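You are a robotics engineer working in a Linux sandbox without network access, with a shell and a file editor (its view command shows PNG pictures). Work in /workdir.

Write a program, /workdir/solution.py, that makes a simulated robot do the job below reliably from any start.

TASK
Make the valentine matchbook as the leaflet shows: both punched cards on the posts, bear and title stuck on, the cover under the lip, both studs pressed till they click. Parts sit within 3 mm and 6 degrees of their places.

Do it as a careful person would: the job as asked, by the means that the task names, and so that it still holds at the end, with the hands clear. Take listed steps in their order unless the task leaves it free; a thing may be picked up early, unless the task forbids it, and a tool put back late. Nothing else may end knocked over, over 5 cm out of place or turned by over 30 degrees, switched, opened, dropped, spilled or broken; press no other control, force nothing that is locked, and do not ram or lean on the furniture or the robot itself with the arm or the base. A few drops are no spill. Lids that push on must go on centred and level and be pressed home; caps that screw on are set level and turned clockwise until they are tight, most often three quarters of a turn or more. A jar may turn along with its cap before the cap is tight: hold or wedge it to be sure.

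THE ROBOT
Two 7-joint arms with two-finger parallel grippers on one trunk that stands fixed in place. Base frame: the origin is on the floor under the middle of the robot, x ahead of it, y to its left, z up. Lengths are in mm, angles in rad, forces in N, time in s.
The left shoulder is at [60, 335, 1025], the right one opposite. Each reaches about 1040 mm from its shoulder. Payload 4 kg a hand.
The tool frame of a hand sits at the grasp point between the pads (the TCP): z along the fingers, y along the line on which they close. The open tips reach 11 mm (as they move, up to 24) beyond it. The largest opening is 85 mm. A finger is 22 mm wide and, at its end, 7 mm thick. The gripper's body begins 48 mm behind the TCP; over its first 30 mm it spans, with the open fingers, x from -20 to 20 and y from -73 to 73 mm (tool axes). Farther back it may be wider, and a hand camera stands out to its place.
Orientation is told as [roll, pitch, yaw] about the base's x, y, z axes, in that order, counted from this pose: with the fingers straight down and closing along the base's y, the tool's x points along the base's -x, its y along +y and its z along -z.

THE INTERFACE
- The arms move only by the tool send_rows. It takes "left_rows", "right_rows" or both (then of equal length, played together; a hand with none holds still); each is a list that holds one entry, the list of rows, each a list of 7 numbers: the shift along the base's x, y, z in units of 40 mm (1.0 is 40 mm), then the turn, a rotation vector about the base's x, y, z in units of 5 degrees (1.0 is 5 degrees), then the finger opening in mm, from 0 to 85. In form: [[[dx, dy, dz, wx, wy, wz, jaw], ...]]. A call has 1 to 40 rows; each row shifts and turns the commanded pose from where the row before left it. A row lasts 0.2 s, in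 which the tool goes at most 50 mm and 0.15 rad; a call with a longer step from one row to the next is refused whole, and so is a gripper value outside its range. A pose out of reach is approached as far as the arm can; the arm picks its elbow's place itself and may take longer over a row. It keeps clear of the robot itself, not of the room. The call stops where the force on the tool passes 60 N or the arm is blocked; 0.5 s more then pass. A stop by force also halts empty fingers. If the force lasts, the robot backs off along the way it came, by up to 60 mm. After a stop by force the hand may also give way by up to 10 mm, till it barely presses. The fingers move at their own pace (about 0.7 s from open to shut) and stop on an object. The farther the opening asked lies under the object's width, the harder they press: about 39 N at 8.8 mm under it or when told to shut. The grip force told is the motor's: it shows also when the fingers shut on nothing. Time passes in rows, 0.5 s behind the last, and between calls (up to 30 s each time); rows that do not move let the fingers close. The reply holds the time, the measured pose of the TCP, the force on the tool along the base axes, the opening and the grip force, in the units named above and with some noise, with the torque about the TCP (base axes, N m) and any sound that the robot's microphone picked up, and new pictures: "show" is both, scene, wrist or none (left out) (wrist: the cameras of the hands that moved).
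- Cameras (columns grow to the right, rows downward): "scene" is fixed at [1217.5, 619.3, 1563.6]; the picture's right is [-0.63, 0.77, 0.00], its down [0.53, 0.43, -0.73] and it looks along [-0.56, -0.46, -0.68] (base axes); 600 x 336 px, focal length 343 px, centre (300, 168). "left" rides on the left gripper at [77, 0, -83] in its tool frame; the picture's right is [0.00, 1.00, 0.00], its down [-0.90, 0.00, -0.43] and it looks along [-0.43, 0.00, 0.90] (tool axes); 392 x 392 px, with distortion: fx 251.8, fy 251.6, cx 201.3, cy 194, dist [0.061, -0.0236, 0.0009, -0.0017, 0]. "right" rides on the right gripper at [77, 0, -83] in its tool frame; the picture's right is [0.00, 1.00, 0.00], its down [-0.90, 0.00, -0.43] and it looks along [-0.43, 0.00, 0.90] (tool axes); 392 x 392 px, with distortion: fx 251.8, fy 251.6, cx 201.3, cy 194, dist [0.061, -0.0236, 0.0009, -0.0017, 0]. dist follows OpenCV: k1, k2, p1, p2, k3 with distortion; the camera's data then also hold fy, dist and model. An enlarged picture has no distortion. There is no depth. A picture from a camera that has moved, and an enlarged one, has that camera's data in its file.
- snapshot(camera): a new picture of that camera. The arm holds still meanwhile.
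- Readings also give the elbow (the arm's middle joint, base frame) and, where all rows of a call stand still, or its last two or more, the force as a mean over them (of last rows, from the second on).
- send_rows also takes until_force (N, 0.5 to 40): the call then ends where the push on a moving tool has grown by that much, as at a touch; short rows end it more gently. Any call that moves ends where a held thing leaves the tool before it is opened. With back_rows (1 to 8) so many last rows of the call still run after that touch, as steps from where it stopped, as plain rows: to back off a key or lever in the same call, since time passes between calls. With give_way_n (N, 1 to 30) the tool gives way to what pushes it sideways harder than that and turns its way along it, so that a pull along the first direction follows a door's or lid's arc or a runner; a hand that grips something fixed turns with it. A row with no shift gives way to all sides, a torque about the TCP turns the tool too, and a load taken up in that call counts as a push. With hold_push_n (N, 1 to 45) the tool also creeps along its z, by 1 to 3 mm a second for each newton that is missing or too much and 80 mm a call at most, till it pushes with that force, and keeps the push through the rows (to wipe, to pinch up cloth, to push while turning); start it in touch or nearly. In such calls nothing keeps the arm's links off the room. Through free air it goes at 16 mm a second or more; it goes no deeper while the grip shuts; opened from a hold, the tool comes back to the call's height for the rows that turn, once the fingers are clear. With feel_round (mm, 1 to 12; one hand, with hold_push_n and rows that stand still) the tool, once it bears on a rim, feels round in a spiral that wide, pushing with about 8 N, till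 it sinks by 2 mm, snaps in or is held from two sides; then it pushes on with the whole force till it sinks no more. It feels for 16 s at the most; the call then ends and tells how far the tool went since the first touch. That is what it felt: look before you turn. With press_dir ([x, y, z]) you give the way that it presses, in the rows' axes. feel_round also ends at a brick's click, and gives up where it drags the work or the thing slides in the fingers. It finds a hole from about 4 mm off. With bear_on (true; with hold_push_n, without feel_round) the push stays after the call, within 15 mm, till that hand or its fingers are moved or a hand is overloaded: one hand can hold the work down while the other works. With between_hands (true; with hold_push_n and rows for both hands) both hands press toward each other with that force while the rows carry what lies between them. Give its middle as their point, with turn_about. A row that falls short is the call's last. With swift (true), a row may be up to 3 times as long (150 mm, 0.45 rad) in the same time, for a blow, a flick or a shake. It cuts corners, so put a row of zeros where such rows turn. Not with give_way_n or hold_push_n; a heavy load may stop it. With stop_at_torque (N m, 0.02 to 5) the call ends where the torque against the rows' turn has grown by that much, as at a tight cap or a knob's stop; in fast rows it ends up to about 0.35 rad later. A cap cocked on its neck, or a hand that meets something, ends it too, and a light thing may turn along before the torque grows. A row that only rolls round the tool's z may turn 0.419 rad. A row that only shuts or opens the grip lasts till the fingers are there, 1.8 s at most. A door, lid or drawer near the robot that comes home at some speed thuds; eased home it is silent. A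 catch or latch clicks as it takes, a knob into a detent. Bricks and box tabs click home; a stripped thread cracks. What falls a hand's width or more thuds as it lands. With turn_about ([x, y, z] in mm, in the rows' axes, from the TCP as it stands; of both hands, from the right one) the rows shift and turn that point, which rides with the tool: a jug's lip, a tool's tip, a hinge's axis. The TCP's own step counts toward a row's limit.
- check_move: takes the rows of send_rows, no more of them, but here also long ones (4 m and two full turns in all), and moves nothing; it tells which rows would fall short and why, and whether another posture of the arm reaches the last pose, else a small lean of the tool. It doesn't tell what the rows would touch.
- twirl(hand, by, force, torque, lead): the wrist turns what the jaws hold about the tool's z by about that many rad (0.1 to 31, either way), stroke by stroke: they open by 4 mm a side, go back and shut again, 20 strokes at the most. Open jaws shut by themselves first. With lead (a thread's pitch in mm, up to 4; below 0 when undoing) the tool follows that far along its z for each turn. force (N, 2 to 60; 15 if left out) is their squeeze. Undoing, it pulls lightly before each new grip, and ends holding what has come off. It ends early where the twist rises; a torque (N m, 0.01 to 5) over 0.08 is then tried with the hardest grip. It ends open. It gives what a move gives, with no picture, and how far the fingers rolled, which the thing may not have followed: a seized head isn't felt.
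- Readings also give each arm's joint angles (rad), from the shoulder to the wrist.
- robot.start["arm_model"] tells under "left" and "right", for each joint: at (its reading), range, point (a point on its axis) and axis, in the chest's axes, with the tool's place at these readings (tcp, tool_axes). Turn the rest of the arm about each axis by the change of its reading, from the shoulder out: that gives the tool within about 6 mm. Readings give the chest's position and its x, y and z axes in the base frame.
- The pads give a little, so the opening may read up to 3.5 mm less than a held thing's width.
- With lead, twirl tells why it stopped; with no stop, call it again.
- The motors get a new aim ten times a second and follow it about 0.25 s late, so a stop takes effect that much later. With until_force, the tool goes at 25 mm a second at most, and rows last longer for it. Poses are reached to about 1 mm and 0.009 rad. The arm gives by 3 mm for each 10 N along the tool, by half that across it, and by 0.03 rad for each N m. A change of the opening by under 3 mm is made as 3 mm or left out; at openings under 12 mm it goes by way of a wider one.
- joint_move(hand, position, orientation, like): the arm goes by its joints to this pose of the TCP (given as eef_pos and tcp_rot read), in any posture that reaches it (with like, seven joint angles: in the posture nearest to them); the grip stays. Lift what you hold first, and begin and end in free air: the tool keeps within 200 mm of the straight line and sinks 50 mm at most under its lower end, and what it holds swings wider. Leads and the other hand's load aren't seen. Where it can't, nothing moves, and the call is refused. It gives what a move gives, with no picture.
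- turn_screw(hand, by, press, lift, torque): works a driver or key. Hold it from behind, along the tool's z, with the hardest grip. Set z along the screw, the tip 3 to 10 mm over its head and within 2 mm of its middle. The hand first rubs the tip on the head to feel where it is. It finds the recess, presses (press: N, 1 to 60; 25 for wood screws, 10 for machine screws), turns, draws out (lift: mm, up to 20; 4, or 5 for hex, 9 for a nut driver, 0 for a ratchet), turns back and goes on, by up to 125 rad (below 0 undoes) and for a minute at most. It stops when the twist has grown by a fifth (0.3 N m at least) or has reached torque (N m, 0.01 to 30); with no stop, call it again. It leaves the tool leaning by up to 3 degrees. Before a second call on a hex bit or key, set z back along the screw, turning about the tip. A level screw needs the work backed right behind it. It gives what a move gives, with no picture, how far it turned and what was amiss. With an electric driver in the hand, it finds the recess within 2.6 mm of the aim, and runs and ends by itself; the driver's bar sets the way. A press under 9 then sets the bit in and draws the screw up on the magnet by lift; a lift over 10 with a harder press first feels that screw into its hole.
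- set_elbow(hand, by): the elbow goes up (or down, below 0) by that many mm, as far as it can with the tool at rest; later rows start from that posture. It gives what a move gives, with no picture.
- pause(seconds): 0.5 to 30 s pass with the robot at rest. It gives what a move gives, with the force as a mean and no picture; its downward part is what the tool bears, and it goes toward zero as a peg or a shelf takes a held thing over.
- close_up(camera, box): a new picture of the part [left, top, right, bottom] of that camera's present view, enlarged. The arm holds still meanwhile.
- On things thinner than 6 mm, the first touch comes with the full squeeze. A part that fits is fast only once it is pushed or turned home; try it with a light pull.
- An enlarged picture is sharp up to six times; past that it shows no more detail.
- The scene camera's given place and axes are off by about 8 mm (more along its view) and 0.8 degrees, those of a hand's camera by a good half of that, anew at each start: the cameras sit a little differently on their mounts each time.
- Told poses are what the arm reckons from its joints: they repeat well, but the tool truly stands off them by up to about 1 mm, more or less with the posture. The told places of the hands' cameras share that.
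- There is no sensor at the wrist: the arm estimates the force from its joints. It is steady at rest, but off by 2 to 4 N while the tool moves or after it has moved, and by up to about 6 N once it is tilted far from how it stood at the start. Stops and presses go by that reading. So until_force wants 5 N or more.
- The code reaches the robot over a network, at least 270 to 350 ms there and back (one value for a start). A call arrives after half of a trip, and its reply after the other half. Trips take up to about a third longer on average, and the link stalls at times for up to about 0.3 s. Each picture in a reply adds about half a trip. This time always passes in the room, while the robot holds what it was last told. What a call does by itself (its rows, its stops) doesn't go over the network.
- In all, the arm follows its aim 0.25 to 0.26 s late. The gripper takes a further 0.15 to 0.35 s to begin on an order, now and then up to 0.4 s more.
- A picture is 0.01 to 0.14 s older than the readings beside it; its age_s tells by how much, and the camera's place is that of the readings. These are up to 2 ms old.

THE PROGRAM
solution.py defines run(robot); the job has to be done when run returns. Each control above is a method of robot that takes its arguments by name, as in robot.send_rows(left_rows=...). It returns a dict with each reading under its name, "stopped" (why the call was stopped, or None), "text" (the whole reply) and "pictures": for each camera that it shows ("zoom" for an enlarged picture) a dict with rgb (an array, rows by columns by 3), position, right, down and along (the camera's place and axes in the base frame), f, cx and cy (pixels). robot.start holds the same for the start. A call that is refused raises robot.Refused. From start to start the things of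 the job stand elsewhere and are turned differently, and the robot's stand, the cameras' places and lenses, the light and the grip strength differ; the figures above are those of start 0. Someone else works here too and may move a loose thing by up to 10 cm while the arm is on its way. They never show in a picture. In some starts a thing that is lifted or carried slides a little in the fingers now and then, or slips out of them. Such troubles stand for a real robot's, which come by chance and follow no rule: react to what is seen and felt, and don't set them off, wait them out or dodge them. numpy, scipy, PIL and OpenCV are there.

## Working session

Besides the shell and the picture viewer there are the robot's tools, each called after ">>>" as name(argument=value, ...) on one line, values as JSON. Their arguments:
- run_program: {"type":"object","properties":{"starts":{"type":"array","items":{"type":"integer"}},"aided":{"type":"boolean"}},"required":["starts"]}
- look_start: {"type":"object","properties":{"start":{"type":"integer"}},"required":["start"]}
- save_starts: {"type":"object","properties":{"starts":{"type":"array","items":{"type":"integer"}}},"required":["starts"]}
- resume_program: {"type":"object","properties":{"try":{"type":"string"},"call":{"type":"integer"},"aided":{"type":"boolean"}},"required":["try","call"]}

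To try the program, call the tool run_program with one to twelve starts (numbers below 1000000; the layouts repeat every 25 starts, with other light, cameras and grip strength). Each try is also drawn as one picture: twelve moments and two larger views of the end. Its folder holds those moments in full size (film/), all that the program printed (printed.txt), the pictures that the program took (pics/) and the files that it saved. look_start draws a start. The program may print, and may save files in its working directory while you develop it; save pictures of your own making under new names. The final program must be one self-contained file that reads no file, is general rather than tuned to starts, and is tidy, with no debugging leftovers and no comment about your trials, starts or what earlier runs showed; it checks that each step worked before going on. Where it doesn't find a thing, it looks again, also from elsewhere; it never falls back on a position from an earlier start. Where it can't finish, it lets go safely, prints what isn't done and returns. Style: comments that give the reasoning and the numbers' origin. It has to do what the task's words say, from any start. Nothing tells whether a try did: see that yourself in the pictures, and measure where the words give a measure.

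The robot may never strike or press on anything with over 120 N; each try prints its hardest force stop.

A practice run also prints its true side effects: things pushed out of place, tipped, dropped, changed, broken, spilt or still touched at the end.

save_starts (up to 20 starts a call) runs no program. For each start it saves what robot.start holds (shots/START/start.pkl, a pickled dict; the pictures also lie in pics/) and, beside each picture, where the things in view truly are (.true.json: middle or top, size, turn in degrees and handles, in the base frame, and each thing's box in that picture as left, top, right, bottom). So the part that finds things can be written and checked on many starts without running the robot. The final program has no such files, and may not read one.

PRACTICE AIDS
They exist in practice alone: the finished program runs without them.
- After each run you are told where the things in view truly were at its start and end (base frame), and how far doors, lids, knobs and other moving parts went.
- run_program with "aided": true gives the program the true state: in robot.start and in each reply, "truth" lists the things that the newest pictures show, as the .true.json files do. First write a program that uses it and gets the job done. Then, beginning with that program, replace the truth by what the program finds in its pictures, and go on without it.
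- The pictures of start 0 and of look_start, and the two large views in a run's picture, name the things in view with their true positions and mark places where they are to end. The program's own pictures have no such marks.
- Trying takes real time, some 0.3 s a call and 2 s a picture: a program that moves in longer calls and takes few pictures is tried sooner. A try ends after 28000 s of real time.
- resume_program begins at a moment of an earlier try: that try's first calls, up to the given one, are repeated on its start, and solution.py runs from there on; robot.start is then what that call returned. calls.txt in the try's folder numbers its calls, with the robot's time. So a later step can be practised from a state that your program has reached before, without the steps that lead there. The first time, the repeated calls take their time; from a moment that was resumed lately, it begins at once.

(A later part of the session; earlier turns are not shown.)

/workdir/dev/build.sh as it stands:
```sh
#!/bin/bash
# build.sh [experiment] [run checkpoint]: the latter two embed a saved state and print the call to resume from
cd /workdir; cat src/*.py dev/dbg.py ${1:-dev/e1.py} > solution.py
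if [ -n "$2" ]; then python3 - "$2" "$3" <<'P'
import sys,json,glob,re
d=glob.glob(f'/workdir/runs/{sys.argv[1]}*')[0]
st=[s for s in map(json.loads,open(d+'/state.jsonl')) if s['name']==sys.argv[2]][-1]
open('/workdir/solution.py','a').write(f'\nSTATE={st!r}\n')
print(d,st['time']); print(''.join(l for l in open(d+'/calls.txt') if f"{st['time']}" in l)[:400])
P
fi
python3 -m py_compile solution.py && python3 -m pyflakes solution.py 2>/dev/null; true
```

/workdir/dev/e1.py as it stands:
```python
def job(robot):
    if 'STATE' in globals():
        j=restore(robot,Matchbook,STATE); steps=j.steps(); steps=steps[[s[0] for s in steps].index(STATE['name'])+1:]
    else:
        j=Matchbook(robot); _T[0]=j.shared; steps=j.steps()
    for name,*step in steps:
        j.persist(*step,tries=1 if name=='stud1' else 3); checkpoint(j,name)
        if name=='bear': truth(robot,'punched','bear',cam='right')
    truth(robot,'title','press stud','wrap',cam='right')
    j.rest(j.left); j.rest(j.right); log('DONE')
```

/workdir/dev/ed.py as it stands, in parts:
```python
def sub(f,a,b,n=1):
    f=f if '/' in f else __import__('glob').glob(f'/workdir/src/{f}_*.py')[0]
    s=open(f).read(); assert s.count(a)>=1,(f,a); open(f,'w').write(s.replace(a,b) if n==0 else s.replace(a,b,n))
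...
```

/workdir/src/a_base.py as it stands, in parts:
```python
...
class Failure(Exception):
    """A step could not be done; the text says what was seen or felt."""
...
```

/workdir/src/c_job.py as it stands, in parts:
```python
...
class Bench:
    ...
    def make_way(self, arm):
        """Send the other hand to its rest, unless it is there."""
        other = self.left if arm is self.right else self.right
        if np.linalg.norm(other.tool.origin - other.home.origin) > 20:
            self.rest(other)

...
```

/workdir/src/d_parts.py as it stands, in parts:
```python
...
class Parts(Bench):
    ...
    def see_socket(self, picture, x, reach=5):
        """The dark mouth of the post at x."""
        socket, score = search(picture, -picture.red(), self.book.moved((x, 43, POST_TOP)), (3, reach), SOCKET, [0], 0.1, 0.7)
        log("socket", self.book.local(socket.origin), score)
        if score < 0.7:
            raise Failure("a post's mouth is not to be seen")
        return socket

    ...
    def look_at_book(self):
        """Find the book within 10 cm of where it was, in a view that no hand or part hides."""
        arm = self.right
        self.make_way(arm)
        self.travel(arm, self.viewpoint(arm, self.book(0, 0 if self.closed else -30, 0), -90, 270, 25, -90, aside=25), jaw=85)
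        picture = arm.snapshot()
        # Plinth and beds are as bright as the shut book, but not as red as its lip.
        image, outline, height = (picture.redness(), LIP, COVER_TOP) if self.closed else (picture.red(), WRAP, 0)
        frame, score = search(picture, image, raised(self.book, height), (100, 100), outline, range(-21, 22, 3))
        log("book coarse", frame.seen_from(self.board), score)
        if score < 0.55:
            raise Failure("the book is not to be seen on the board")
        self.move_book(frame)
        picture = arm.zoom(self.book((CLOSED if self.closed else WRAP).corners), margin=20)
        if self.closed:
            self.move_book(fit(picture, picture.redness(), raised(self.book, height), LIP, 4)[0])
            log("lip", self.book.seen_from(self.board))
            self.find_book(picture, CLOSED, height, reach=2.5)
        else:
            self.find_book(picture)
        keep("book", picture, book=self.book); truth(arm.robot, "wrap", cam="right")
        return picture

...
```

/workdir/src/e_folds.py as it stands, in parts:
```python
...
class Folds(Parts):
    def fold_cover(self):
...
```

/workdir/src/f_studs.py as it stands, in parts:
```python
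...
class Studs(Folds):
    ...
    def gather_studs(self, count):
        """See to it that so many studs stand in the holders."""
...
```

```bash
cd /workdir; cat src/f_studs.py src/g_main.py; cat dev/off.py dev/lg.sh dev/sm.sh dev/ed.py dev/mont.py
```

```text
# ---------------------------------------------------------------- studs

# A stud's frame lies in the middle of its head, z pointing away from the pin. Rims: radius and height.
HEAD = np.array([radius * heading(a) + z * UP for radius, z in ((7, -5), (7, 2), (5.4, 5)) for a in range(0, 360, 15)])
PIN = 11.0                                  # from the head's middle to the pin's point
ROUND = np.array([heading(a)[:2] for a in range(0, 360, 15)]).T
HOLDER = Outline(box(-7, 7, -7, 7), 8.5, holes=[(0, 0, 1.75)], spacing=1)
PINCHED = Outline([np.clip(7 * heading(a)[:2], (-7, -6.2), (7, 6.2)) for a in range(0, 360, 10)], 7.0)
LIP_TOP = 7.8
OVERHEAD = 36                               # at this lean the camera looks straight down on a stud in the fingers


def red_blobs(redness, pixel):
    """Patches of a stud's size, as (row, column) pairs. The higher levels part it from the lip or the title."""
    for level in (0.15, 0.23, 0.31):
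        count, labels, stats, _ = cv2.connectedComponentsWithStats((redness > level).astype(np.uint8))
        for k in range(1, count):
            if stats[k, 4] * pixel ** 2 > 60 and stats[k, 2:4].max() * pixel < 24:
                yield np.argwhere(labels == k)


def silhouette(picture, point, reach):
    """How far the head within reach of a point extends in 24 directions, in pixels."""
    pixel = picture.pixel_size(point)
    blobs = [blob[:, ::-1] + 0.5 for blob in red_blobs(picture.redness(), pixel)]
    distances = [np.linalg.norm(blob.mean(0) - picture.pixels(point)) * pixel for blob in blobs]
    if min(distances, default=reach) >= reach:
        raise Failure("no stud is to be seen where one should be")
    nearest = next(blob for blob, distance in zip(blobs, distances) if distance < min(distances) + 4)
    return (nearest @ ROUND).max(0) + 0.3


def fit_stud(views, guess, freedom):
    """Fit the head to (picture, silhouette) pairs. Gives its frame and the mean misfit in mm."""
    def moved(c):
        return Frame(guess.origin + c[:3], turn(c[3:]) @ guess.axes)

    def errors(c):
        return np.concatenate([((p.pixels(moved(c)(HEAD)) @ ROUND).max(0) - extent) * p.pixel_size(guess.origin)
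                               for p, extent in views])

    change = np.zeros(6)
    for weigh in (lambda r: r / 3, tamed):
        change = least_squares(lambda c: np.r_[weigh(errors(c) / 0.3), c / freedom], change, method="lm").x
    return moved(change), np.abs(errors(change)).mean()


def near(a, b):
    """Whether two sightings are of one stud; two studs cannot be nearer than their width."""
    return np.linalg.norm((a - b)[:2]) < 13


def brassiness(picture, stud):
    """0.2 or more where the stud's pin shows, about 0 on the table."""
    green, blue = (picture.sample(picture.rgb[..., k], stud(np.outer(np.linspace(6, 10, 9), -UP))) for k in (1, 2))
    return np.median(np.nan_to_num((green - blue) / (green + blue + 20)))


def pin_at(held, axes, point):
    """The pose near these axes in which the held stud stands upright with its point there."""
    return posed(held(0, 0, -PIN), turn(np.degrees(np.cross(axes @ held.axes[:, 2], UP))) @ axes, point)


class Studs(Folds):
    """The studs lie about, standing or toppled. They are first stood in the holders, out of the hands' way."""

    def __init__(self, robot):
        super().__init__(robot)
        self.parked = {}                    # holder's place -> frame of the stud in it
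        self.book_top = 0.0
        self.strays = []                    # points at which other studs were seen

    def obstacles(self, but):
        """What stands on the board, as boxes; a stud at `but` is left out."""
        boxes = [(-37, 37, -147, 100, 1, 0), (-37, 37, -54, 54, self.book_top, 0), (-25, 25, 36, 50, POST_TOP, 0)]
        boxes += [(x - 7, x + 7, y - 7, y + 7, HOLDER_TOP, 0) for x, y in HOLDERS]
        boxes += [(x - w, x + w, y - h, y + h, 4, 0) for (x, y), (w, h) in ((p.bed, p.half) for p in self.parts)]
        for point in self.strays + [stud.origin for stud in self.parked.values()]:
            x, y, z = self.board.local(point)
            if not near(point, but):
                boxes.append((x - 8, x + 8, y - 8, y + 8, z + 9, 0))
        return boxes

    def survey(self):
        """Look over the board and the table round it for red things of a stud's size."""
        found = []
        for y in (-190, 70):
            picture = self.overview(y)
            plane = self.board.moved((-15, y, -2))
            redness = flatten(picture, picture.redness(), plane, 150, 230, 1.0)
            found += [(np.percentile(redness[tuple(blob.T)], 75), plane(*blob.mean(0) - (150, 230), 0))
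                      for blob in red_blobs(redness, 1.0)]
        points = [point for strength, point in sorted(found, key=lambda entry: -entry[0]) if strength > 0.24]
        self.parked = {spot: stud for spot, stud in self.parked.items() if any(near(stud.origin, p) for p in points)}
        self.strays = []
        for point in points:
            x, y, _ = self.book.local(point)
            on_lip = self.closed and abs(x) < 45 and 20 < y < 65
            if not on_lip and not any(near(point, p) for p in self.strays + [s.origin for s in self.parked.values()]):
                self.strays.append(point)
        log("strays", *[self.board.local(p) for p in self.strays])

    def overview(self, y):
        self.make_way(self.right)
        self.travel(self.right, self.viewpoint(self.right, self.board(0, y, 0), -20, 360, 10, 180, aside=25), jaw=85)
        return self.right.snapshot()

    def inspect(self, point):
        """How a stud lies, from a view from above and one from the side."""
        arm, views = self.right, []
        self.make_way(arm)
        toward = bearing(arm.shoulder - point)
        for yaw in (toward, toward + 90):
            self.travel(arm, self.viewpoint(arm, point, yaw, 160, 30, toward, aside=25), jaw=85)
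            picture = arm.zoom(point, 30)
            views.append((picture, silhouette(picture, point, 20)))
        rated = []
        for tilt, rest in [((0, 0, 0), PIN), ((180, 0, 0), 5)] + [(90 * heading(a), 7) for a in range(0, 360, 60)]:
            stud, error = fit_stud(views, Frame(point, turn(tilt)), vec(20, 20, 20, 0.01, 0.01, 30))
            # The outline hardly tells up from down. The pin does, and is hidden only under a standing stud.
            pin = 0.08 if rest == PIN else np.clip(max(brassiness(p, stud) for p, _ in views), 0, 0.2)
            rated.append((error - pin, error, rest, stud))
        log("rated", np.array([r[0] for r in rated]))
        _, error, rest, stud = min(rated, key=lambda entry: entry[0])
        if error > 0.6:
            raise Failure("the red thing is not a stud")
        # Two views give the height to 2 mm only; the surface that it rests on gives it better.
        ground = self.board.local(stud.origin)[2] - rest
        off = min((level - ground for level in (TABLE, MAT, 0)), key=abs)
        stud = fit_stud(views[:1], raised(stud, off if abs(off) < 4 else 0), vec(5, 5, 0.01, 0.01, 0.01, 5))[0]
        log("stud", self.board.local(stud.origin), stud.axes[:, 2], "error", error, "ground", ground)
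        return stud

    @staticmethod
    def stud_grip(stud, axes):
        """A standing stud is held down to its head's underside, any other with the tips 1.5 mm off the ground."""
        upness = stud.axes[2, 2]
        return pinch(stud.origin, axes, 14, 4.5 if upness > 0.7 else 3.5 if upness < -0.7 else 5.5)

    def stud_moves(self, stud, holder):
        """Free moves (arm, axes at the stud, pose and stud's frame at the end): into a holder, else to lie on the mat.

        The hand turns a stud by a quarter turn at most, as it goes from leaning 60 degrees one way to 30 the other.
        """
        def fits(pose):
            return all(self.free(arm, raised(pose, up), opening, boxes, 0.5) for up, opening in ((0, 14), (0, 24), (25, 24)))

        boxes, upness, head = self.obstacles(stud.origin), stud.axes[2, 2], bearing(stud.axes[:, 2])
        around = [self.board.yaw - 90 + a for a in sorted(range(-180, 180, 15), key=abs)]
        if upness > 0.7:
            grips = [(yaw, lean, 0) for lean in (OVERHEAD, 15, 50) for yaw in around]
        elif upness < -0.7:
            grips = [] if holder else [(yaw, lean, dip) for lean, dip in ((60, 90), (20, 0)) for yaw in around]
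        elif holder:
            grips = [(head, 60, 90)]
        else:
            grips = [(head + flip, lean, 0) for lean in (0, 20, -20, 40, -35, 60) for flip in (0, 180)]
        ends = [holder(0, 0, 8)] if holder else [self.board(-72, y, MAT + 7) for y in (-70, -10, 50)]
        for arm, (yaw, lean, dip) in itertools.product((self.right, self.left), grips):
            grip = self.stud_grip(stud, orient(yaw, lean, yaw))
            held = stud.seen_from(grip)
            for end, end_yaw in itertools.product(ends, around) if fits(grip) else ():
                pose = posed(held.origin, orient(end_yaw, lean - dip, end_yaw), end)
                lowest = self.board.local(pose(hand_balls(24)[:, :3]))[:, 2].min()
                pose = raised(pose, max(0, MAT + 1.5 - lowest))
                if fits(pose):
                    yield arm, grip.axes, pose, Frame(end, pose.axes @ held.axes)

    def plan_stud(self, stud, holder):
        """A move into the holder, else one after which there is such a move, else any into the open."""
        by_the_mat = (move for move in self.stud_moves(stud, None) if any(self.stud_moves(move[3], holder)))
        for move in itertools.chain(self.stud_moves(stud, holder), by_the_mat, self.stud_moves(stud, None)):
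            log("plan", move[0].side, move[0].lean_and_yaw(move[1]), move[0].lean_and_yaw(move[2].axes), self.board.local(move[3].origin))
            return move
        raise Failure("no hand can take the stud as it lies")

    @staticmethod
    def see_stud(picture, guess, spread, reach=8.0):
        """Correct a stud's place sideways, and a lying one's bearing. A poor outline leaves the guess as it is."""
        freedom = vec(spread, spread, 0.01, 0.01, 0.01, 5 if abs(guess.axes[2, 2]) < 0.7 else 0.01)
        stud, error = fit_stud([(picture, silhouette(picture, guess.origin, reach))], guess, freedom)
        log("see stud", stud.origin - guess.origin, rotvec(stud.axes @ guess.axes.T), error)
        return stud if error < 0.7 else guess

    def pick_stud(self, arm, stud, axes):
        """Gives the stud's frame in the tool's."""
        self.travel(arm, raised(self.stud_grip(stud, axes), 22), jaw=24, height=30)
        stud = self.see_stud(arm.zoom(stud.origin, 22), stud, 5)
        arm.lower(self.stud_grip(stud, axes), 8, 3, 0)
        held = stud.seen_from(arm.tool)
        held.origin[1] = 0                  # the fingers bring it to the middle
        arm.seize(0, 14)
        arm.shift(20 * UP, speed=6)
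        return held

    def peer(self, arm, held, axes, hole):
        """Hold the stud short of a hole so that one picture shows both. Gives it and the stud's frame in the tool's."""
        pose = pin_at(held, axes, hole - 24 * heading(bearing(axes[:, 0])) + 5 * UP)
        self.travel(arm, raised(pose, 8), height=30)
        arm.lower(pose, 4, 0)
        stud = held.carried_by(arm.tool)
        picture = arm.zoom([hole, stud.origin], 13)
        if axes[2, 0] > 0:                  # only from above does its rim show between the fingers
            rim = Frame(stud(0, 0, 2), turn(arm.tool.yaw * UP))
            # In the fingers' shadow it is darker than all around it, as well as redder.
            red, green = picture.red(), picture.rgb[..., 1]
            seen, agree = fit(picture, np.minimum(red - 1.6 * green, 0) - 0.7 * green, rim, PINCHED, 3,
                              vec(2, 0.4, 0.01, 0.01, 0.01, 0.01))
            log("held stud", seen.seen_from(rim).origin, agree.mean()); keep("peer", picture, rim=rim)
            held = Frame(stud.origin + seen.origin - rim.origin, stud.axes).seen_from(arm.tool)
        truth(arm.robot, "press stud", cam=arm.side)
        return picture, held

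    def park(self, arm, held, axes, holder):
        def depth():
            return -holder.local(held.carried_by(arm.tool)(0, 0, -PIN))[2]

        picture, held = self.peer(arm, held, axes, holder.origin)
        holder, agree = fit(picture, picture.red(), holder, HOLDER, 3.5, vec(4, 4, 1.5, 0.01, 0.01, 3))
        log("holder", holder.seen_from(self.board), agree.mean())
        arm.lower(pin_at(held, axes, holder.origin), 4, 2.5, 1.5)
        arm.press(4, step=2.5, depth=10)
        log("in holder", depth(), arm.reading("ft_force"))
        if depth() < 2:
            arm.feel_round()
            log("felt round", depth(), arm.reading("ft_force"))
        arm.ease()
        arm.release(24)
        arm.shift(22 * UP, speed=6)
        stud = Frame(holder(0, 0, HOLDER_FLOOR - HOLDER_TOP + PIN))
        truth(arm.robot, "press stud", cam=arm.side)
        return self.see_stud(arm.zoom(stud.origin, 22), stud, 3, reach=4)

    def stand_up(self, point):
        """Bring the stud near this point into a free holder."""
        others = [self.board.local(other)[:2] for other in self.strays if not near(other, point)]
        spot = max((spot for spot in HOLDERS if spot not in self.parked),
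                   key=lambda spot: min([60] + [np.linalg.norm(other - spot) for other in others]))
        holder = self.board.moved((*spot, HOLDER_TOP))
        for _ in range(4):
            stud = self.inspect(point)
            self.strays = [other for other in self.strays if not near(other, stud.origin)]
            arm, axes, pose, end = self.plan_stud(stud, holder)
            self.make_way(arm)
            held = self.pick_stud(arm, stud, axes)
            if end.axes[2, 2] > 0.7:
                self.parked[spot] = self.park(arm, held, pose.axes, holder)
            else:
                self.travel(arm, raised(pose, 15), height=30)
                arm.lower(pose, 5, 0)
                arm.release(20)
                arm.send([], rest=5)        # let it come to rest between the fingers
                arm.shift(22 * UP, speed=6)
            if spot in self.parked:
                return
            point = end.origin
        raise Failure("the stud does not stay as it is put")

    def gather_studs(self, count):
        """See to it that so many studs stand in the holders."""
        for _ in range(6):
            self.survey()
            if len(self.parked) >= count:
                return
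            for point in list(self.strays):
                if len(self.parked) < count:
                    with self.guarded():
                        self.stand_up(point)
        raise Failure("the studs cannot be found or stood up")

    def fasten(self, x):
        """Press a stud from a holder into the post at x."""
        def point():
            return socket.local(held.carried_by(arm.tool)(0, 0, -PIN))

        arm, axes = self.right, self.book.axes @ orient(-90, OVERHEAD, -90)
        held = self.pick_stud(arm, self.parked.pop(min(self.parked)), axes)
        for _ in range(4):
            picture, held = self.peer(arm, held, axes, self.book(x, 43, LIP_TOP))
            socket = self.see_socket(picture, x)
            snaps = self.shared["snaps"]
            arm.lower(pin_at(held, axes, socket.origin), 5, 3.5, 2.5)
            log("over socket", point())
            arm.press(5, depth=16)
            log("entered", point(), arm.reading("ft_force"))
            if point()[2] < -0.5:
                arm.press(22)
                log("pressed", point(), arm.reading("ft_force"))
            arm.ease()
            if self.shared["snaps"] > snaps:
                arm.release(24)
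                arm.shift(22 * UP, speed=6)
                return
            arm.shift(10 * UP, speed=3)
        raise Failure("the stud does not click into its post")


class Matchbook(Studs):
    def persist(self, step, *arguments, tries=5):
        """Repeat a step until it has worked."""
        for again in range(tries):
            with self.guarded():
                if again and self.book is not None:
                    self.look_at_book()
                return step(*arguments)
        raise Failure(f"gave up after {tries} tries")

    def close(self):
        """Fold both flaps and fasten the first stud while the left hand holds the lip down."""
        self.gather_studs(2)
        self.fold_cover(); checkpoint(self, "cover")
        self.fold_lip()
        self.right.ease()
        self.right.shift(15 * UP, speed=4); checkpoint(self, "lip")
        while self.parked:
            with self.guarded(self.right):
                self.fasten(18)
                break
        else:
            raise Failure("no stud is left to fasten the lip with")
        hinges(self.left.robot, "stud 1")
        self.left.ease()
        self.left.shift(20 * UP, speed=4)
        self.left.shift(self.book.axes @ vec(-20, 40, 20))

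    def second_stud(self):
        if not self.parked:
            self.gather_studs(1)
        self.fasten(-18)
        hinges(self.left.robot, "stud 2")

    def steps(self):
        blue, pink, bear, title = self.parts
        return [("setup", self.set_up), ("parked", self.gather_studs, 2), ("blue", self.thread_card, blue), ("pink", self.thread_card, pink),
                ("bear", self.stick, bear, -8, 17), ("stud1", self.close), ("stud2", self.second_stud), ("title", self.stick, title, 0, 3)]
import glob,json,re,os,types
for _f in sorted(glob.glob('/workdir/src/*.py')): exec(compile(open(_f).read(),_f,'exec'))
exec(open('/workdir/dev/dbg.py').read())
def log(*a): print(*[_fmt(v) for v in a])
def load(f,mount=np.zeros(6),bias=np.zeros(3),skew=np.zeros(3)):
    f=f.replace('.png','').replace('.json','')
    j=json.load(open(f+'.json')); p={k:(np.array(v,float) if isinstance(v,list) else v) for k,v in j.items()}
    p['rgb']=cv2.imread(f+'.png')[:,:,::-1].copy()
    return Picture(p,types.SimpleNamespace(mount=np.array(mount,float),bias=np.array(bias,float),skew=np.array(skew,float)))
def ortho(p,frame,hx,hy,step):
    g=plane_grid(frame,hx,hy,step)
    return np.nan_to_num(np.stack([p.sample(p.rgb[...,k],g) for k in range(3)],-1)).astype(np.uint8)
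def save(f,im): cv2.imwrite(f,np.ascontiguousarray(np.asarray(im)[:,:,::-1]))
def mounts(d):
    return [np.array(eval(re.search(r'mount (\[.*?\])',l).group(1))) for l in open(d+'/log.txt') if ' mount ' in l]
def draw(p,pts,col=(0,255,0),im=None,k=2):
    im=cv2.resize(p.rgb.astype(np.uint8),None,fx=k,fy=k,interpolation=cv2.INTER_CUBIC) if im is None else im
    for u in p.pixels(np.atleast_2d(pts)): cv2.circle(im,(int((u[0]*k-.5)*16),int((u[1]*k-.5)*16)),16,col,-1,cv2.LINE_AA,4)
    return im
def kept(f):
    import pickle; d,m,b,sk,kw=pickle.load(open(f,'rb'))
    return Picture(d,types.SimpleNamespace(mount=m,bias=b,skew=sk)),{k:_dec(v) for k,v in kw.items()}
def fake(board,cls=None):
    r={'pictures':{'left':{},'right':{}}}
    for s in('left','right'): r.update({s+'_eef_pos':np.zeros(3),s+'_tcp_rot':np.zeros(3)})
    j=(cls or Studs)(types.SimpleNamespace(start=r)); j.board=j.book=Frame(board); return j
#!/bin/bash
# lg.sh run start [from-checkpoint] [exclude-regex]
sed -n "/${3:-CHECKPOINT setup}/,\$p" /workdir/runs/$1_start$2/log.txt | grep -v -E "^[0-9.]+ rest |rated|NEAR|unwound${4:+|$4}" | python3 -c "
import sys
for l in sys.stdin:
    l=l.rstrip()
    print(l[:12]+' CRASH '+l[-260:] if 'CRASH' in l else l[:190])"
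#!/bin/bash
# sm.sh run [extra-regex]: troubles and outcome of each start
for d in /workdir/runs/$1_start*; do echo "== $(basename $d)"; grep -A1 -E 'TROUBLE' $d/log.txt | grep -v '^--' | cut -c1-260; grep -E "CRASH" $d/log.txt | python3 -c "
import sys
for l in sys.stdin: print('CRASH',l.strip()[-230:])"; [ -n "$2" ] && grep -E "$2" $d/log.txt | cut -c1-200; grep -E 'DONE' $d/log.txt; done; true
def sub(f,a,b,n=1):
    f=f if '/' in f else __import__('glob').glob(f'/workdir/src/{f}_*.py')[0]
    s=open(f).read(); assert s.count(a)>=1,(f,a); open(f,'w').write(s.replace(a,b) if n==0 else s.replace(a,b,n))
def between(f,a,b,new):
    "replace from the start of a up to (not including) b"
    f=f if '/' in f else __import__('glob').glob(f'/workdir/src/{f}_*.py')[0]
    s=open(f).read(); i=s.index(a); k=s.index(b,i+1) if b else len(s); open(f,'w').write(s[:i]+new+s[k:])
import sys
from PIL import Image, ImageDraw
out=sys.argv[1]; cols=int(sys.argv[2]); sc=float(sys.argv[3]); fs=sys.argv[4:]
ims=[Image.open(f).convert('RGB') for f in fs]
w=int(max(i.width for i in ims)*sc); h=int(max(i.height for i in ims)*sc)
rows=(len(ims)+cols-1)//cols
M=Image.new('RGB',(w*cols,h*rows))
for k,(i,f) in enumerate(zip(ims,fs)):
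    i=i.resize((int(i.width*sc),int(i.height*sc)),Image.LANCZOS)
    ImageDraw.Draw(i).text((3,3),f.split('/')[-1],fill=(255,255,0))
    M.paste(i,((k%cols)*w,(k//cols)*h))
M.save(out)
```

```bash
cd /workdir; python3 - <<'E'
import sys; sys.path.insert(0,'dev')
from ed import *
sub('g','''        self.gather_studs(2)
        self.fold_cover()''','''        self.gather_studs(2)
        self.make_way(self.left)
        self.fold_cover()''')
sub('d','if score < 0.7:\n            raise Failure("a post','if score < 0.55:\n            raise Failure("a post')
E
dev/build.sh dev/e1.py 042_start0 bear; ls runs | tail -12; ls runs/042_start0
```

```text
/workdir/runs/042_start0 405.2
204 405.2 s send_rows

038_start8
039_start8
040_start8
041_start3
042_start0
042_start10
042_start11
042_start17
042_start2
042_start5
042_start7
042_start9
calls.txt
film
film.png
k0216.6_peer.pkl
k0341.1_book.pkl
k0405.2_book.pkl
log.txt
pics
printed.txt
solution.py
state.jsonl
```

View /workdir/dev/leaf34.png

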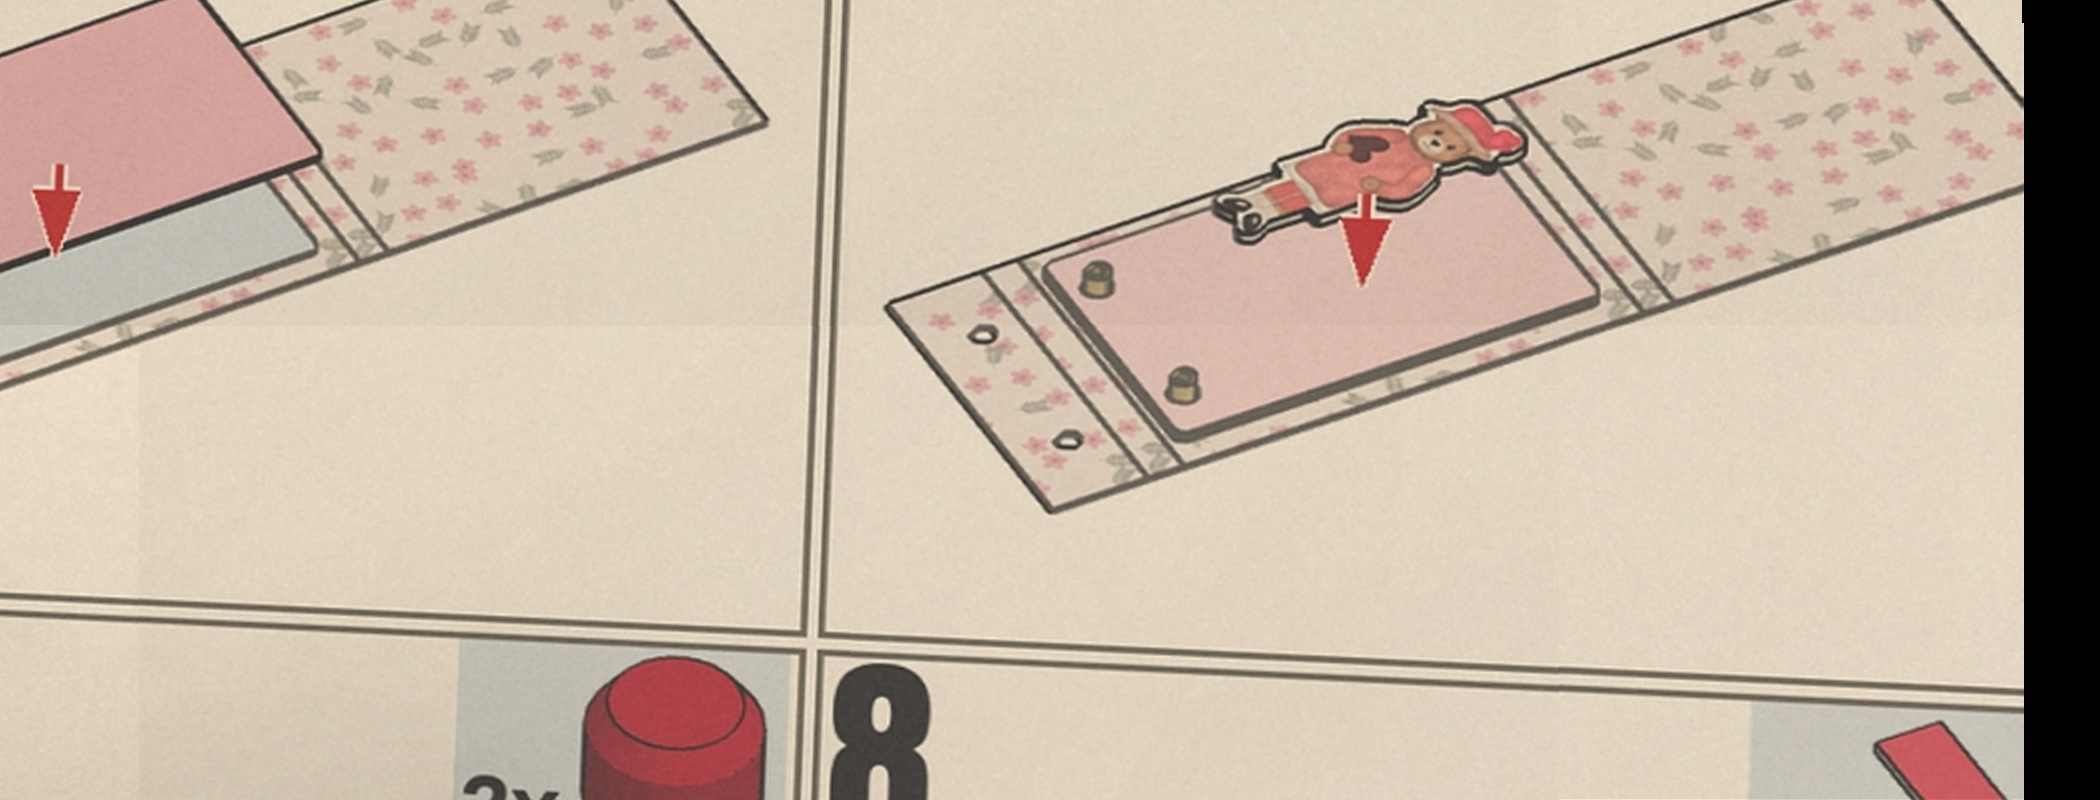

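```bash
cd /workdir; dev/build.sh
```

```text
(no output)
```

>>> run_program(starts=[0,1,4,5,7,12], aided=true)

```text
start 0: the program ran to its end; ended at 713 s after 368 calls; force stops 0; side effects: none; picture: runs/043_start0/film.png
truly, at the start (base frame, mm): blue punched card middle [675.0, 155.0, 771.0], turned 178.0 degrees; pink punched card middle [675.0, -275.0, 771.0], turned -178.0 degrees; padded bear sticker middle [580.0, 139.0, 771.0], turned -180.0 degrees; padded title sticker middle [580.0, -295.0, 771.0], turned -180.0 degrees; red press stud middle [496.0, -331.0, 757.0], turned -90.0 degrees; red press stud middle [743.0, -141.0, 758.0], turned -2.0 degrees; matchbook wrap lip middle [640.0, 41.0, 768.0], turned to 0.0 degrees (shut 90.0, open 0.0); matchbook wrap front cover middle [640.0, -133.0, 768.0], turned to -0.0 degrees (shut 90.0, open 0.0); matchbook wrap foot fold middle [640.0, 26.0, 768.0], turned to 0.0 degrees (shut 90.0, open 0.0); matchbook wrap spine middle [640.0, -85.0, 768.0], turned to -0.0 degrees (shut 90.0, open 0.0); matchbook wrap middle [640.0, -30.0, 768.0], turned -180.0 degrees; grey project board middle [635.0, -60.0, 760.0], turned -90.0 degrees
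truly, at the end (base frame, mm): blue punched card middle [640.0, -26.0, 770.0], turned 180.0 degrees; padded bear sticker middle [641.0, -36.0, 773.0], turned 179.0 degrees; padded title sticker middle [641.0, -64.0, 777.0], turned 180.0 degrees; matchbook leaflet middle [635.0, 478.0, 883.0], turned -95.0 degrees
truly, parts that move: matchbook wrap lip turns from 90 (shut) to 0 (open) degrees: 0 at the start, 0 to 94.1 on the way, 76.8 at the end; matchbook wrap front cover turns from 90 (shut) to 0 (open) degrees: -0 at the start, -2.5 to 101.6 on the way, 98.9 at the end; matchbook wrap foot fold turns from 90 (shut) to 0 (open) degrees: 0 at the start, 0 to 101.1 on the way, 101.1 at the end; matchbook wrap spine turns from 90 (shut) to 0 (open) degrees: -0 at the start, -2 to 119.3 on the way, 80.6 at the end; punch lever turns from 0 (shut) to 13 (open) degrees: -0 at the start, -0 to -0 on the way, -0 at the end

start 1: the program ran to its end; ended at 370 s after 173 calls; force stops 0; side effects: none; picture: runs/043_start1/film.png
truly, at the start (base frame, mm): blue punched card middle [675.0, 155.0, 771.0], turned 178.0 degrees; pink punched card middle [675.0, -275.0, 771.0], turned -178.0 degrees; padded bear sticker middle [580.0, 138.0, 771.0], turned 180.0 degrees; padded title sticker middle [580.0, -295.0, 771.0], turned 180.0 degrees; red press stud middle [588.0, 52.0, 766.0], turned -38.0 degrees; red press stud middle [722.0, -56.0, 766.0], turned 81.0 degrees; matchbook leaflet middle [633.0, 479.0, 883.0], turned -95.0 degrees; matchbook wrap front cover middle [640.0, -133.0, 768.0], turned to -0.0 degrees (shut 90.0, open 0.0); matchbook wrap spine middle [640.0, -86.0, 768.0], turned to -0.0 degrees (shut 90.0, open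 0.0); cream library card middle [832.0, 415.0, 750.0], turned -93.0 degrees; pink library card middle [835.0, 335.0, 750.0], turned -86.0 degrees; matchbook wrap middle [640.0, -30.0, 768.0], turned 180.0 degrees; grey project board middle [635.0, -60.0, 760.0], turned -90.0 degrees; blue library card middle [835.0, 495.0, 750.0], turned -88.0 degrees; matchbook wrap foot fold middle [640.0, 26.0, 768.0], turned to 0.0 degrees (shut 90.0, open 0.0); matchbook wrap lip middle [640.0, 41.0, 768.0], turned to 0.0 degrees (shut 90.0, open 0.0)
truly, at the end (base frame, mm): blue punched card middle [640.0, -28.0, 770.0], turned 179.0 degrees; pink punched card middle [670.0, -211.0, 770.0], turned -174.0 degrees; padded bear sticker middle [580.0, 138.0, 771.0], turned 180.0 degrees; padded title sticker middle [580.0, -295.0, 771.0], turned 180.0 degrees; red press stud middle [567.0, -190.0, 775.0], turned -32.0 degrees; red press stud middle [566.0, -236.0, 770.0], turned 81.0 degrees; matchbook wrap front cover middle [641.0, -133.0, 768.0], turned to -0.0 degrees (shut 90.0, open 0.0); floral card scrap middle [836.0, -204.0, 756.0], turned -92.0 degrees; sticker backing middle [825.0, -455.0, 750.0], turned -90.0 degrees; grey project board middle [635.0, -60.0, 760.0], turned -90.0 degrees; matchbook wrap middle [641.0, -30.0, 768.0], turned -180.0 degrees; decorated library card middle [918.0, -128.0, 765.0], turned -68.0 degrees; matchbook leaflet middle [633.0, 479.0, 883.0], turned -95.0 degrees; matchbook wrap foot fold middle [640.0, 27.0, 769.0], turned to 0.1 degrees (shut 90.0, open 0.0); matchbook wrap lip middle [640.0, 42.0, 769.0], turned to -0.0 degrees (shut 90.0, open 0.0); black craft mat middle [949.0, -101.0, 753.0], turned -90.0 degrees
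truly, parts that move: matchbook wrap front cover turns from 90 (shut) to 0 (open) degrees: -0 at the start, -0 to -0 on the way, -0 at the end; matchbook wrap spine turns from 90 (shut) to 0 (open) degrees: -0 at the start, -0 to 0.1 on the way, 0 at the end; matchbook wrap foot fold turns from 90 (shut) to 0 (open) degrees: 0 at the start, 0 to 0.1 on the way, 0.1 at the end; matchbook wrap lip turns from 90 (shut) to 0 (open) degrees: 0 at the start, 0 to 0 on the way, -0 at the end
trouble: something slipped out of the right hand
trouble: the pink card is not on its bed
trouble: the pink card is not on its bed
CRASH

start 4: the program ran to its end; ended at 394 s after 217 calls; force stops 0; side effects: none; picture: runs/043_start4/film.png
truly, at the start (base frame, mm): blue punched card middle [725.0, 105.0, 771.0], turned 178.0 degrees; pink punched card middle [725.0, -325.0, 771.0], turned -178.0 degrees; padded bear sticker middle [630.0, 88.0, 771.0], turned 180.0 degrees; padded title sticker middle [630.0, -345.0, 771.0], turned 180.0 degrees; red press stud middle [773.0, -144.0, 766.0], turned 110.0 degrees; red press stud middle [587.0, -185.0, 766.0], turned -156.0 degrees; matchbook leaflet middle [682.0, 408.0, 883.0], turned -93.0 degrees; matchbook wrap lip middle [690.0, -9.0, 768.0], turned to 0.0 degrees (shut 90.0, open 0.0); matchbook wrap foot fold middle [690.0, -24.0, 768.0], turned to 0.0 degrees (shut 90.0, open 0.0); matchbook wrap middle [690.0, -80.0, 768.0], turned 180.0 degrees; grey project board middle [685.0, -110.0, 760.0], turned -90.0 degrees; matchbook wrap front cover middle [690.0, -183.0, 768.0], turned to -0.0 degrees (shut 90.0, open 0.0); matchbook wrap spine middle [690.0, -136.0, 768.0], turned to -0.0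 degrees (shut 90.0, open 0.0)
truly, at the end (base frame, mm): blue punched card middle [688.0, -78.0, 770.0], turned -180.0 degrees; pink punched card middle [688.0, -78.0, 771.0], turned -180.0 degrees; padded bear sticker middle [689.0, -85.0, 773.0], turned -180.0 degrees; padded title sticker middle [629.0, -345.0, 771.0], turned 180.0 degrees; red press stud middle [614.0, -284.0, 770.0], turned -136.0 degrees; red press stud middle [614.0, -240.0, 770.0], turned -155.0 degrees; matchbook wrap lip middle [688.0, -8.0, 769.0], turned to -0.0 degrees (shut 90.0, open 0.0); matchbook wrap foot fold middle [688.0, -24.0, 769.0], turned to 0.1 degrees (shut 90.0, open 0.0); matchbook wrap middle [688.0, -80.0, 768.0], turned -180.0 degrees; grey project board middle [684.0, -110.0, 760.0], turned -90.0 degrees; matchbook wrap spine middle [689.0, -135.0, 768.0], turned to 0.1 degrees (shut 90.0, open 0.0); matchbook wrap front cover middle [689.0, -183.0, 768.0], turned to -0.1 degrees (shut 90.0, open 0.0); matchbook leaflet middle [682.0, 408.0, 883.0], turned -93.0 degrees; pink library card middle [885.0, 285.0, 750.0], turned -86.0 degrees; envelope cutout middle [963.0, 85.0, 757.0], turned -90.0 degrees; blank library card middle [1005.0, 115.0, 756.0], turned -72.0 degrees
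truly, parts that move: matchbook wrap lip turns from 90 (shut) to 0 (open) degrees: 0 at the start, 0 to 0 on the way, -0 at the end; matchbook wrap foot fold turns from 90 (shut) to 0 (open) degrees: 0 at the start, 0 to 0.1 on the way, 0.1 at the end; matchbook wrap front cover turns from 90 (shut) to 0 (open) degrees: -0 at the start, -0.1 to -0 on the way, -0.1 at the end; matchbook wrap spine turns from 90 (shut) to 0 (open) degrees: -0 at the start, -0 to 0.3 on the way, 0.1 at the end
trouble: something slipped out of the right hand
trouble: something slipped out of the right hand
trouble: the bear is not on its bed
trouble: the bear is not on its bed
CRASH

start 5: the program ran to its end; ended at 598 s after 294 calls; force stops 0; side effects: none; picture: runs/043_start5/film.png
truly, at the start (base frame, mm): blue punched card middle [675.0, 105.0, 771.0], turned 178.0 degrees; pink punched card middle [675.0, -325.0, 771.0], turned -178.0 degrees; padded bear sticker middle [580.0, 88.0, 771.0], turned 180.0 degrees; padded title sticker middle [580.0, -345.0, 771.0], turned 180.0 degrees; red press stud middle [562.0, -80.0, 766.0], turned -27.0 degrees; red press stud middle [588.0, -216.0, 766.0], turned -161.0 degrees; matchbook leaflet middle [636.0, 398.0, 883.0], turned -97.0 degrees; matchbook wrap front cover middle [640.0, -183.0, 768.0], turned to -0.0 degrees (shut 90.0, open 0.0); matchbook wrap lip middle [640.0, -9.0, 768.0], turned to 0.0 degrees (shut 90.0, open 0.0); matchbook wrap spine middle [640.0, -136.0, 768.0], turned to -0.0 degrees (shut 90.0, open 0.0); matchbook wrap foot fold middle [640.0, -24.0, 768.0], turned to 0.0 degrees (shut 90.0, open 0.0); grey project board middle [635.0, -110.0, 760.0], turned -90.0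 degrees; matchbook wrap middle [640.0, -80.0, 768.0], turned 180.0 degrees; pink library card middle [835.0, 285.0, 750.0], turned -86.0 degrees
truly, at the end (base frame, mm): blue punched card middle [641.0, -90.0, 770.0], turned -178.0 degrees; pink punched card middle [641.0, -90.0, 771.0], turned -178.0 degrees; padded bear sticker middle [641.0, -99.0, 773.0], turned -179.0 degrees; padded title sticker middle [580.0, -345.0, 771.0], turned 180.0 degrees; red press stud middle [566.0, -285.0, 770.0], turned -25.0 degrees; red press stud middle [565.0, -240.0, 770.0], turned 46.0 degrees; matchbook wrap lip middle [638.0, -34.0, 784.0], turned to 65.5 degrees (shut 90.0, open 0.0); matchbook wrap foot fold middle [639.0, -36.0, 771.0], turned to 31.1 degrees (shut 90.0, open 0.0); matchbook wrap middle [641.0, -92.0, 768.0], turned -177.0 degrees; grey project board middle [636.0, -110.0, 760.0], turned -90.0 degrees; matchbook wrap front cover middle [643.0, -146.0, 817.0], turned to 54.6 degrees (shut 90.0, open 0.0); matchbook wrap spine middle [643.0, -146.0, 771.0], turned to 39.4 degrees (shut 90.0, open 0.0); floral card scrap middle [836.0, -254.0, 756.0], turned -92.0 degrees; envelope cutout middle [913.0, 85.0, 757.0], turned -90.0 degrees; decorated library card middle [918.0, -178.0, 765.0], turned -68.0 degrees; black jar lid middle [963.0, 8.0, 769.0], turned -89.0 degrees
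truly, parts that move: matchbook wrap front cover turns from 90 (shut) to 0 (open) degrees: -0 at the start, -0 to 96.4 on the way, 54.6 at the end; matchbook wrap lip turns from 90 (shut) to 0 (open) degrees: 0 at the start, 0 to 111 on the way, 65.5 at the end; matchbook wrap spine turns from 90 (shut) to 0 (open) degrees: -0 at the start, -2.1 to 118.3 on the way, 39.4 at the end; matchbook wrap foot fold turns from 90 (shut) to 0 (open) degrees: 0 at the start, 0 to 101.1 on the way, 31.1 at the end
trouble: no stud is to be seen where one should be
trouble: a post's mouth is not to be seen
trouble: a post's mouth is not to be seen
trouble: no stud is left to fasten the lip with
CRASH

start 7: the program ran to its end; ended at 676 s after 348 calls; force stops 0; side effects: none; picture: runs/043_start7/film.png
truly, at the start (base frame, mm): blue punched card middle [725.0, 105.0, 771.0], turned 178.0 degrees; pink punched card middle [725.0, -325.0, 771.0], turned -178.0 degrees; padded bear sticker middle [630.0, 89.0, 771.0], turned -180.0 degrees; padded title sticker middle [630.0, -345.0, 771.0], turned -180.0 degrees; red press stud middle [568.0, 30.0, 758.0], turned -79.0 degrees; red press stud middle [609.0, -179.0, 766.0], turned -145.0 degrees; matchbook wrap front cover middle [690.0, -183.0, 768.0], turned to -0.0 degrees (shut 90.0, open 0.0); matchbook wrap spine middle [690.0, -135.0, 768.0], turned to -0.0 degrees (shut 90.0, open 0.0); grey project board middle [685.0, -110.0, 760.0], turned -90.0 degrees; matchbook wrap middle [690.0, -80.0, 768.0], turned -180.0 degrees; matchbook leaflet middle [668.0, 439.0, 883.0], turned -91.0 degrees; matchbook wrap foot fold middle [690.0, -24.0, 768.0], turned to 0.0 degrees (shut 90.0,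 open 0.0); matchbook wrap lip middle [690.0, -9.0, 768.0], turned to 0.0 degrees (shut 90.0, open 0.0)
truly, at the end (base frame, mm): padded title sticker middle [689.0, -114.0, 777.0], turned 180.0 degrees; red press stud middle [707.0, -37.0, 780.0], turned -33.0 degrees; red press stud middle [671.0, -37.0, 780.0], turned -146.0 degrees; matchbook leaflet middle [668.0, 439.0, 883.0], turned -91.0 degrees
truly, parts that move: matchbook wrap front cover turns from 90 (shut) to 0 (open) degrees: -0 at the start, -0 to 95 on the way, 90.9 at the end; matchbook wrap spine turns from 90 (shut) to 0 (open) degrees: -0 at the start, -1.3 to 119.1 on the way, 88.6 at the end; matchbook wrap foot fold turns from 90 (shut) to 0 (open) degrees: 0 at the start, -0.1 to 99.6 on the way, 90.9 at the end; matchbook wrap lip turns from 90 (shut) to 0 (open) degrees: 0 at the start, -4.3 to 105.2 on the way, 87.9 at the end; heart matchbook cover turns from 0 (shut) to 165 (open) degrees: -0 at the start, -0 to -0 on the way, -0 at the end

start 12: the program ran to its end; ended at 928 s after 486 calls; force stops 0; side effects: none; picture: runs/043_start12/film.png
truly, at the start (base frame, mm): blue punched card middle [725.0, 155.0, 771.0], turned 178.0 degrees; pink punched card middle [725.0, -275.0, 771.0], turned -178.0 degrees; padded bear sticker middle [630.0, 138.0, 771.0], turned 180.0 degrees; padded title sticker middle [630.0, -295.0, 771.0], turned 180.0 degrees; red press stud middle [634.0, -9.0, 766.0], turned 163.0 degrees; red press stud middle [758.0, -90.0, 766.0], turned 4.0 degrees; matchbook wrap spine middle [690.0, -86.0, 768.0], turned to -0.0 degrees (shut 90.0, open 0.0); matchbook wrap front cover middle [690.0, -133.0, 768.0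], turned to -0.0 degrees (shut 90.0, open 0.0); matchbook wrap middle [690.0, -30.0, 768.0], turned 180.0 degrees; grey project board middle [685.0, -60.0, 760.0], turned -90.0 degrees; matchbook wrap foot fold middle [690.0, 26.0, 768.0], turned to 0.0 degrees (shut 90.0, open 0.0); matchbook wrap lip middle [690.0, 41.0, 768.0], turned to 0.0 degrees (shut 90.0, open 0.0)
truly, at the end (base frame, mm): blue punched card middle [691.0, -30.0, 770.0], turned -179.0 degrees; pink punched card middle [692.0, -30.0, 771.0], turned -179.0 degrees; padded bear sticker middle [692.0, -40.0, 773.0], turned 179.0 degrees; padded title sticker middle [631.0, -295.0, 771.0], turned 180.0 degrees; red press stud middle [615.0, -190.0, 770.0], turned 134.0 degrees; red press stud middle [615.0, -236.0, 770.0], turned 8.0 degrees; matchbook wrap lip middle [691.0, 14.0, 780.0], turned to 96.2 degrees (shut 90.0, open 0.0); matchbook wrap foot fold middle [691.0, 22.0, 772.0], turned to 60.6 degrees (shut 90.0, open 0.0); matchbook wrap middle [692.0, -32.0, 768.0], turned -179.0 degrees; grey project board middle [686.0, -60.0, 760.0], turned -90.0 degrees; matchbook wrap front cover middle [693.0, -85.0, 817.0], turned to 56.0 degrees (shut 90.0, open 0.0); matchbook wrap spine middle [693.0, -87.0, 771.0], turned to 39.4 degrees (shut 90.0, open 0.0); floral card scrap middle [886.0, -204.0, 756.0], turned -92.0 degrees; envelope cutout middle [963.0, 135.0, 757.0], turned -90.0 degrees; decorated library card middle [968.0, -128.0, 765.0], turned -68.0 degrees; black jar lid middle [1013.0, 58.0, 769.0], turned -89.0 degrees
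truly, parts that move: matchbook wrap spine turns from 90 (shut) to 0 (open) degrees: -0 at the start, -1.2 to 118 on the way, 39.4 at the end; matchbook wrap front cover turns from 90 (shut) to 0 (open) degrees: -0 at the start, -0 to 96.3 on the way, 56 at the end; matchbook wrap foot fold turns from 90 (shut) to 0 (open) degrees: 0 at the start, -0.4 to 99 on the way, 60.6 at the end; matchbook wrap lip turns from 90 (shut) to 0 (open) degrees: 0 at the start, 0 to 111.1 on the way, 96.2 at the end
trouble: the stud does not click into its post
trouble: the stud does not click into its post
trouble: no stud is left to fasten the lip with
CRASH
```

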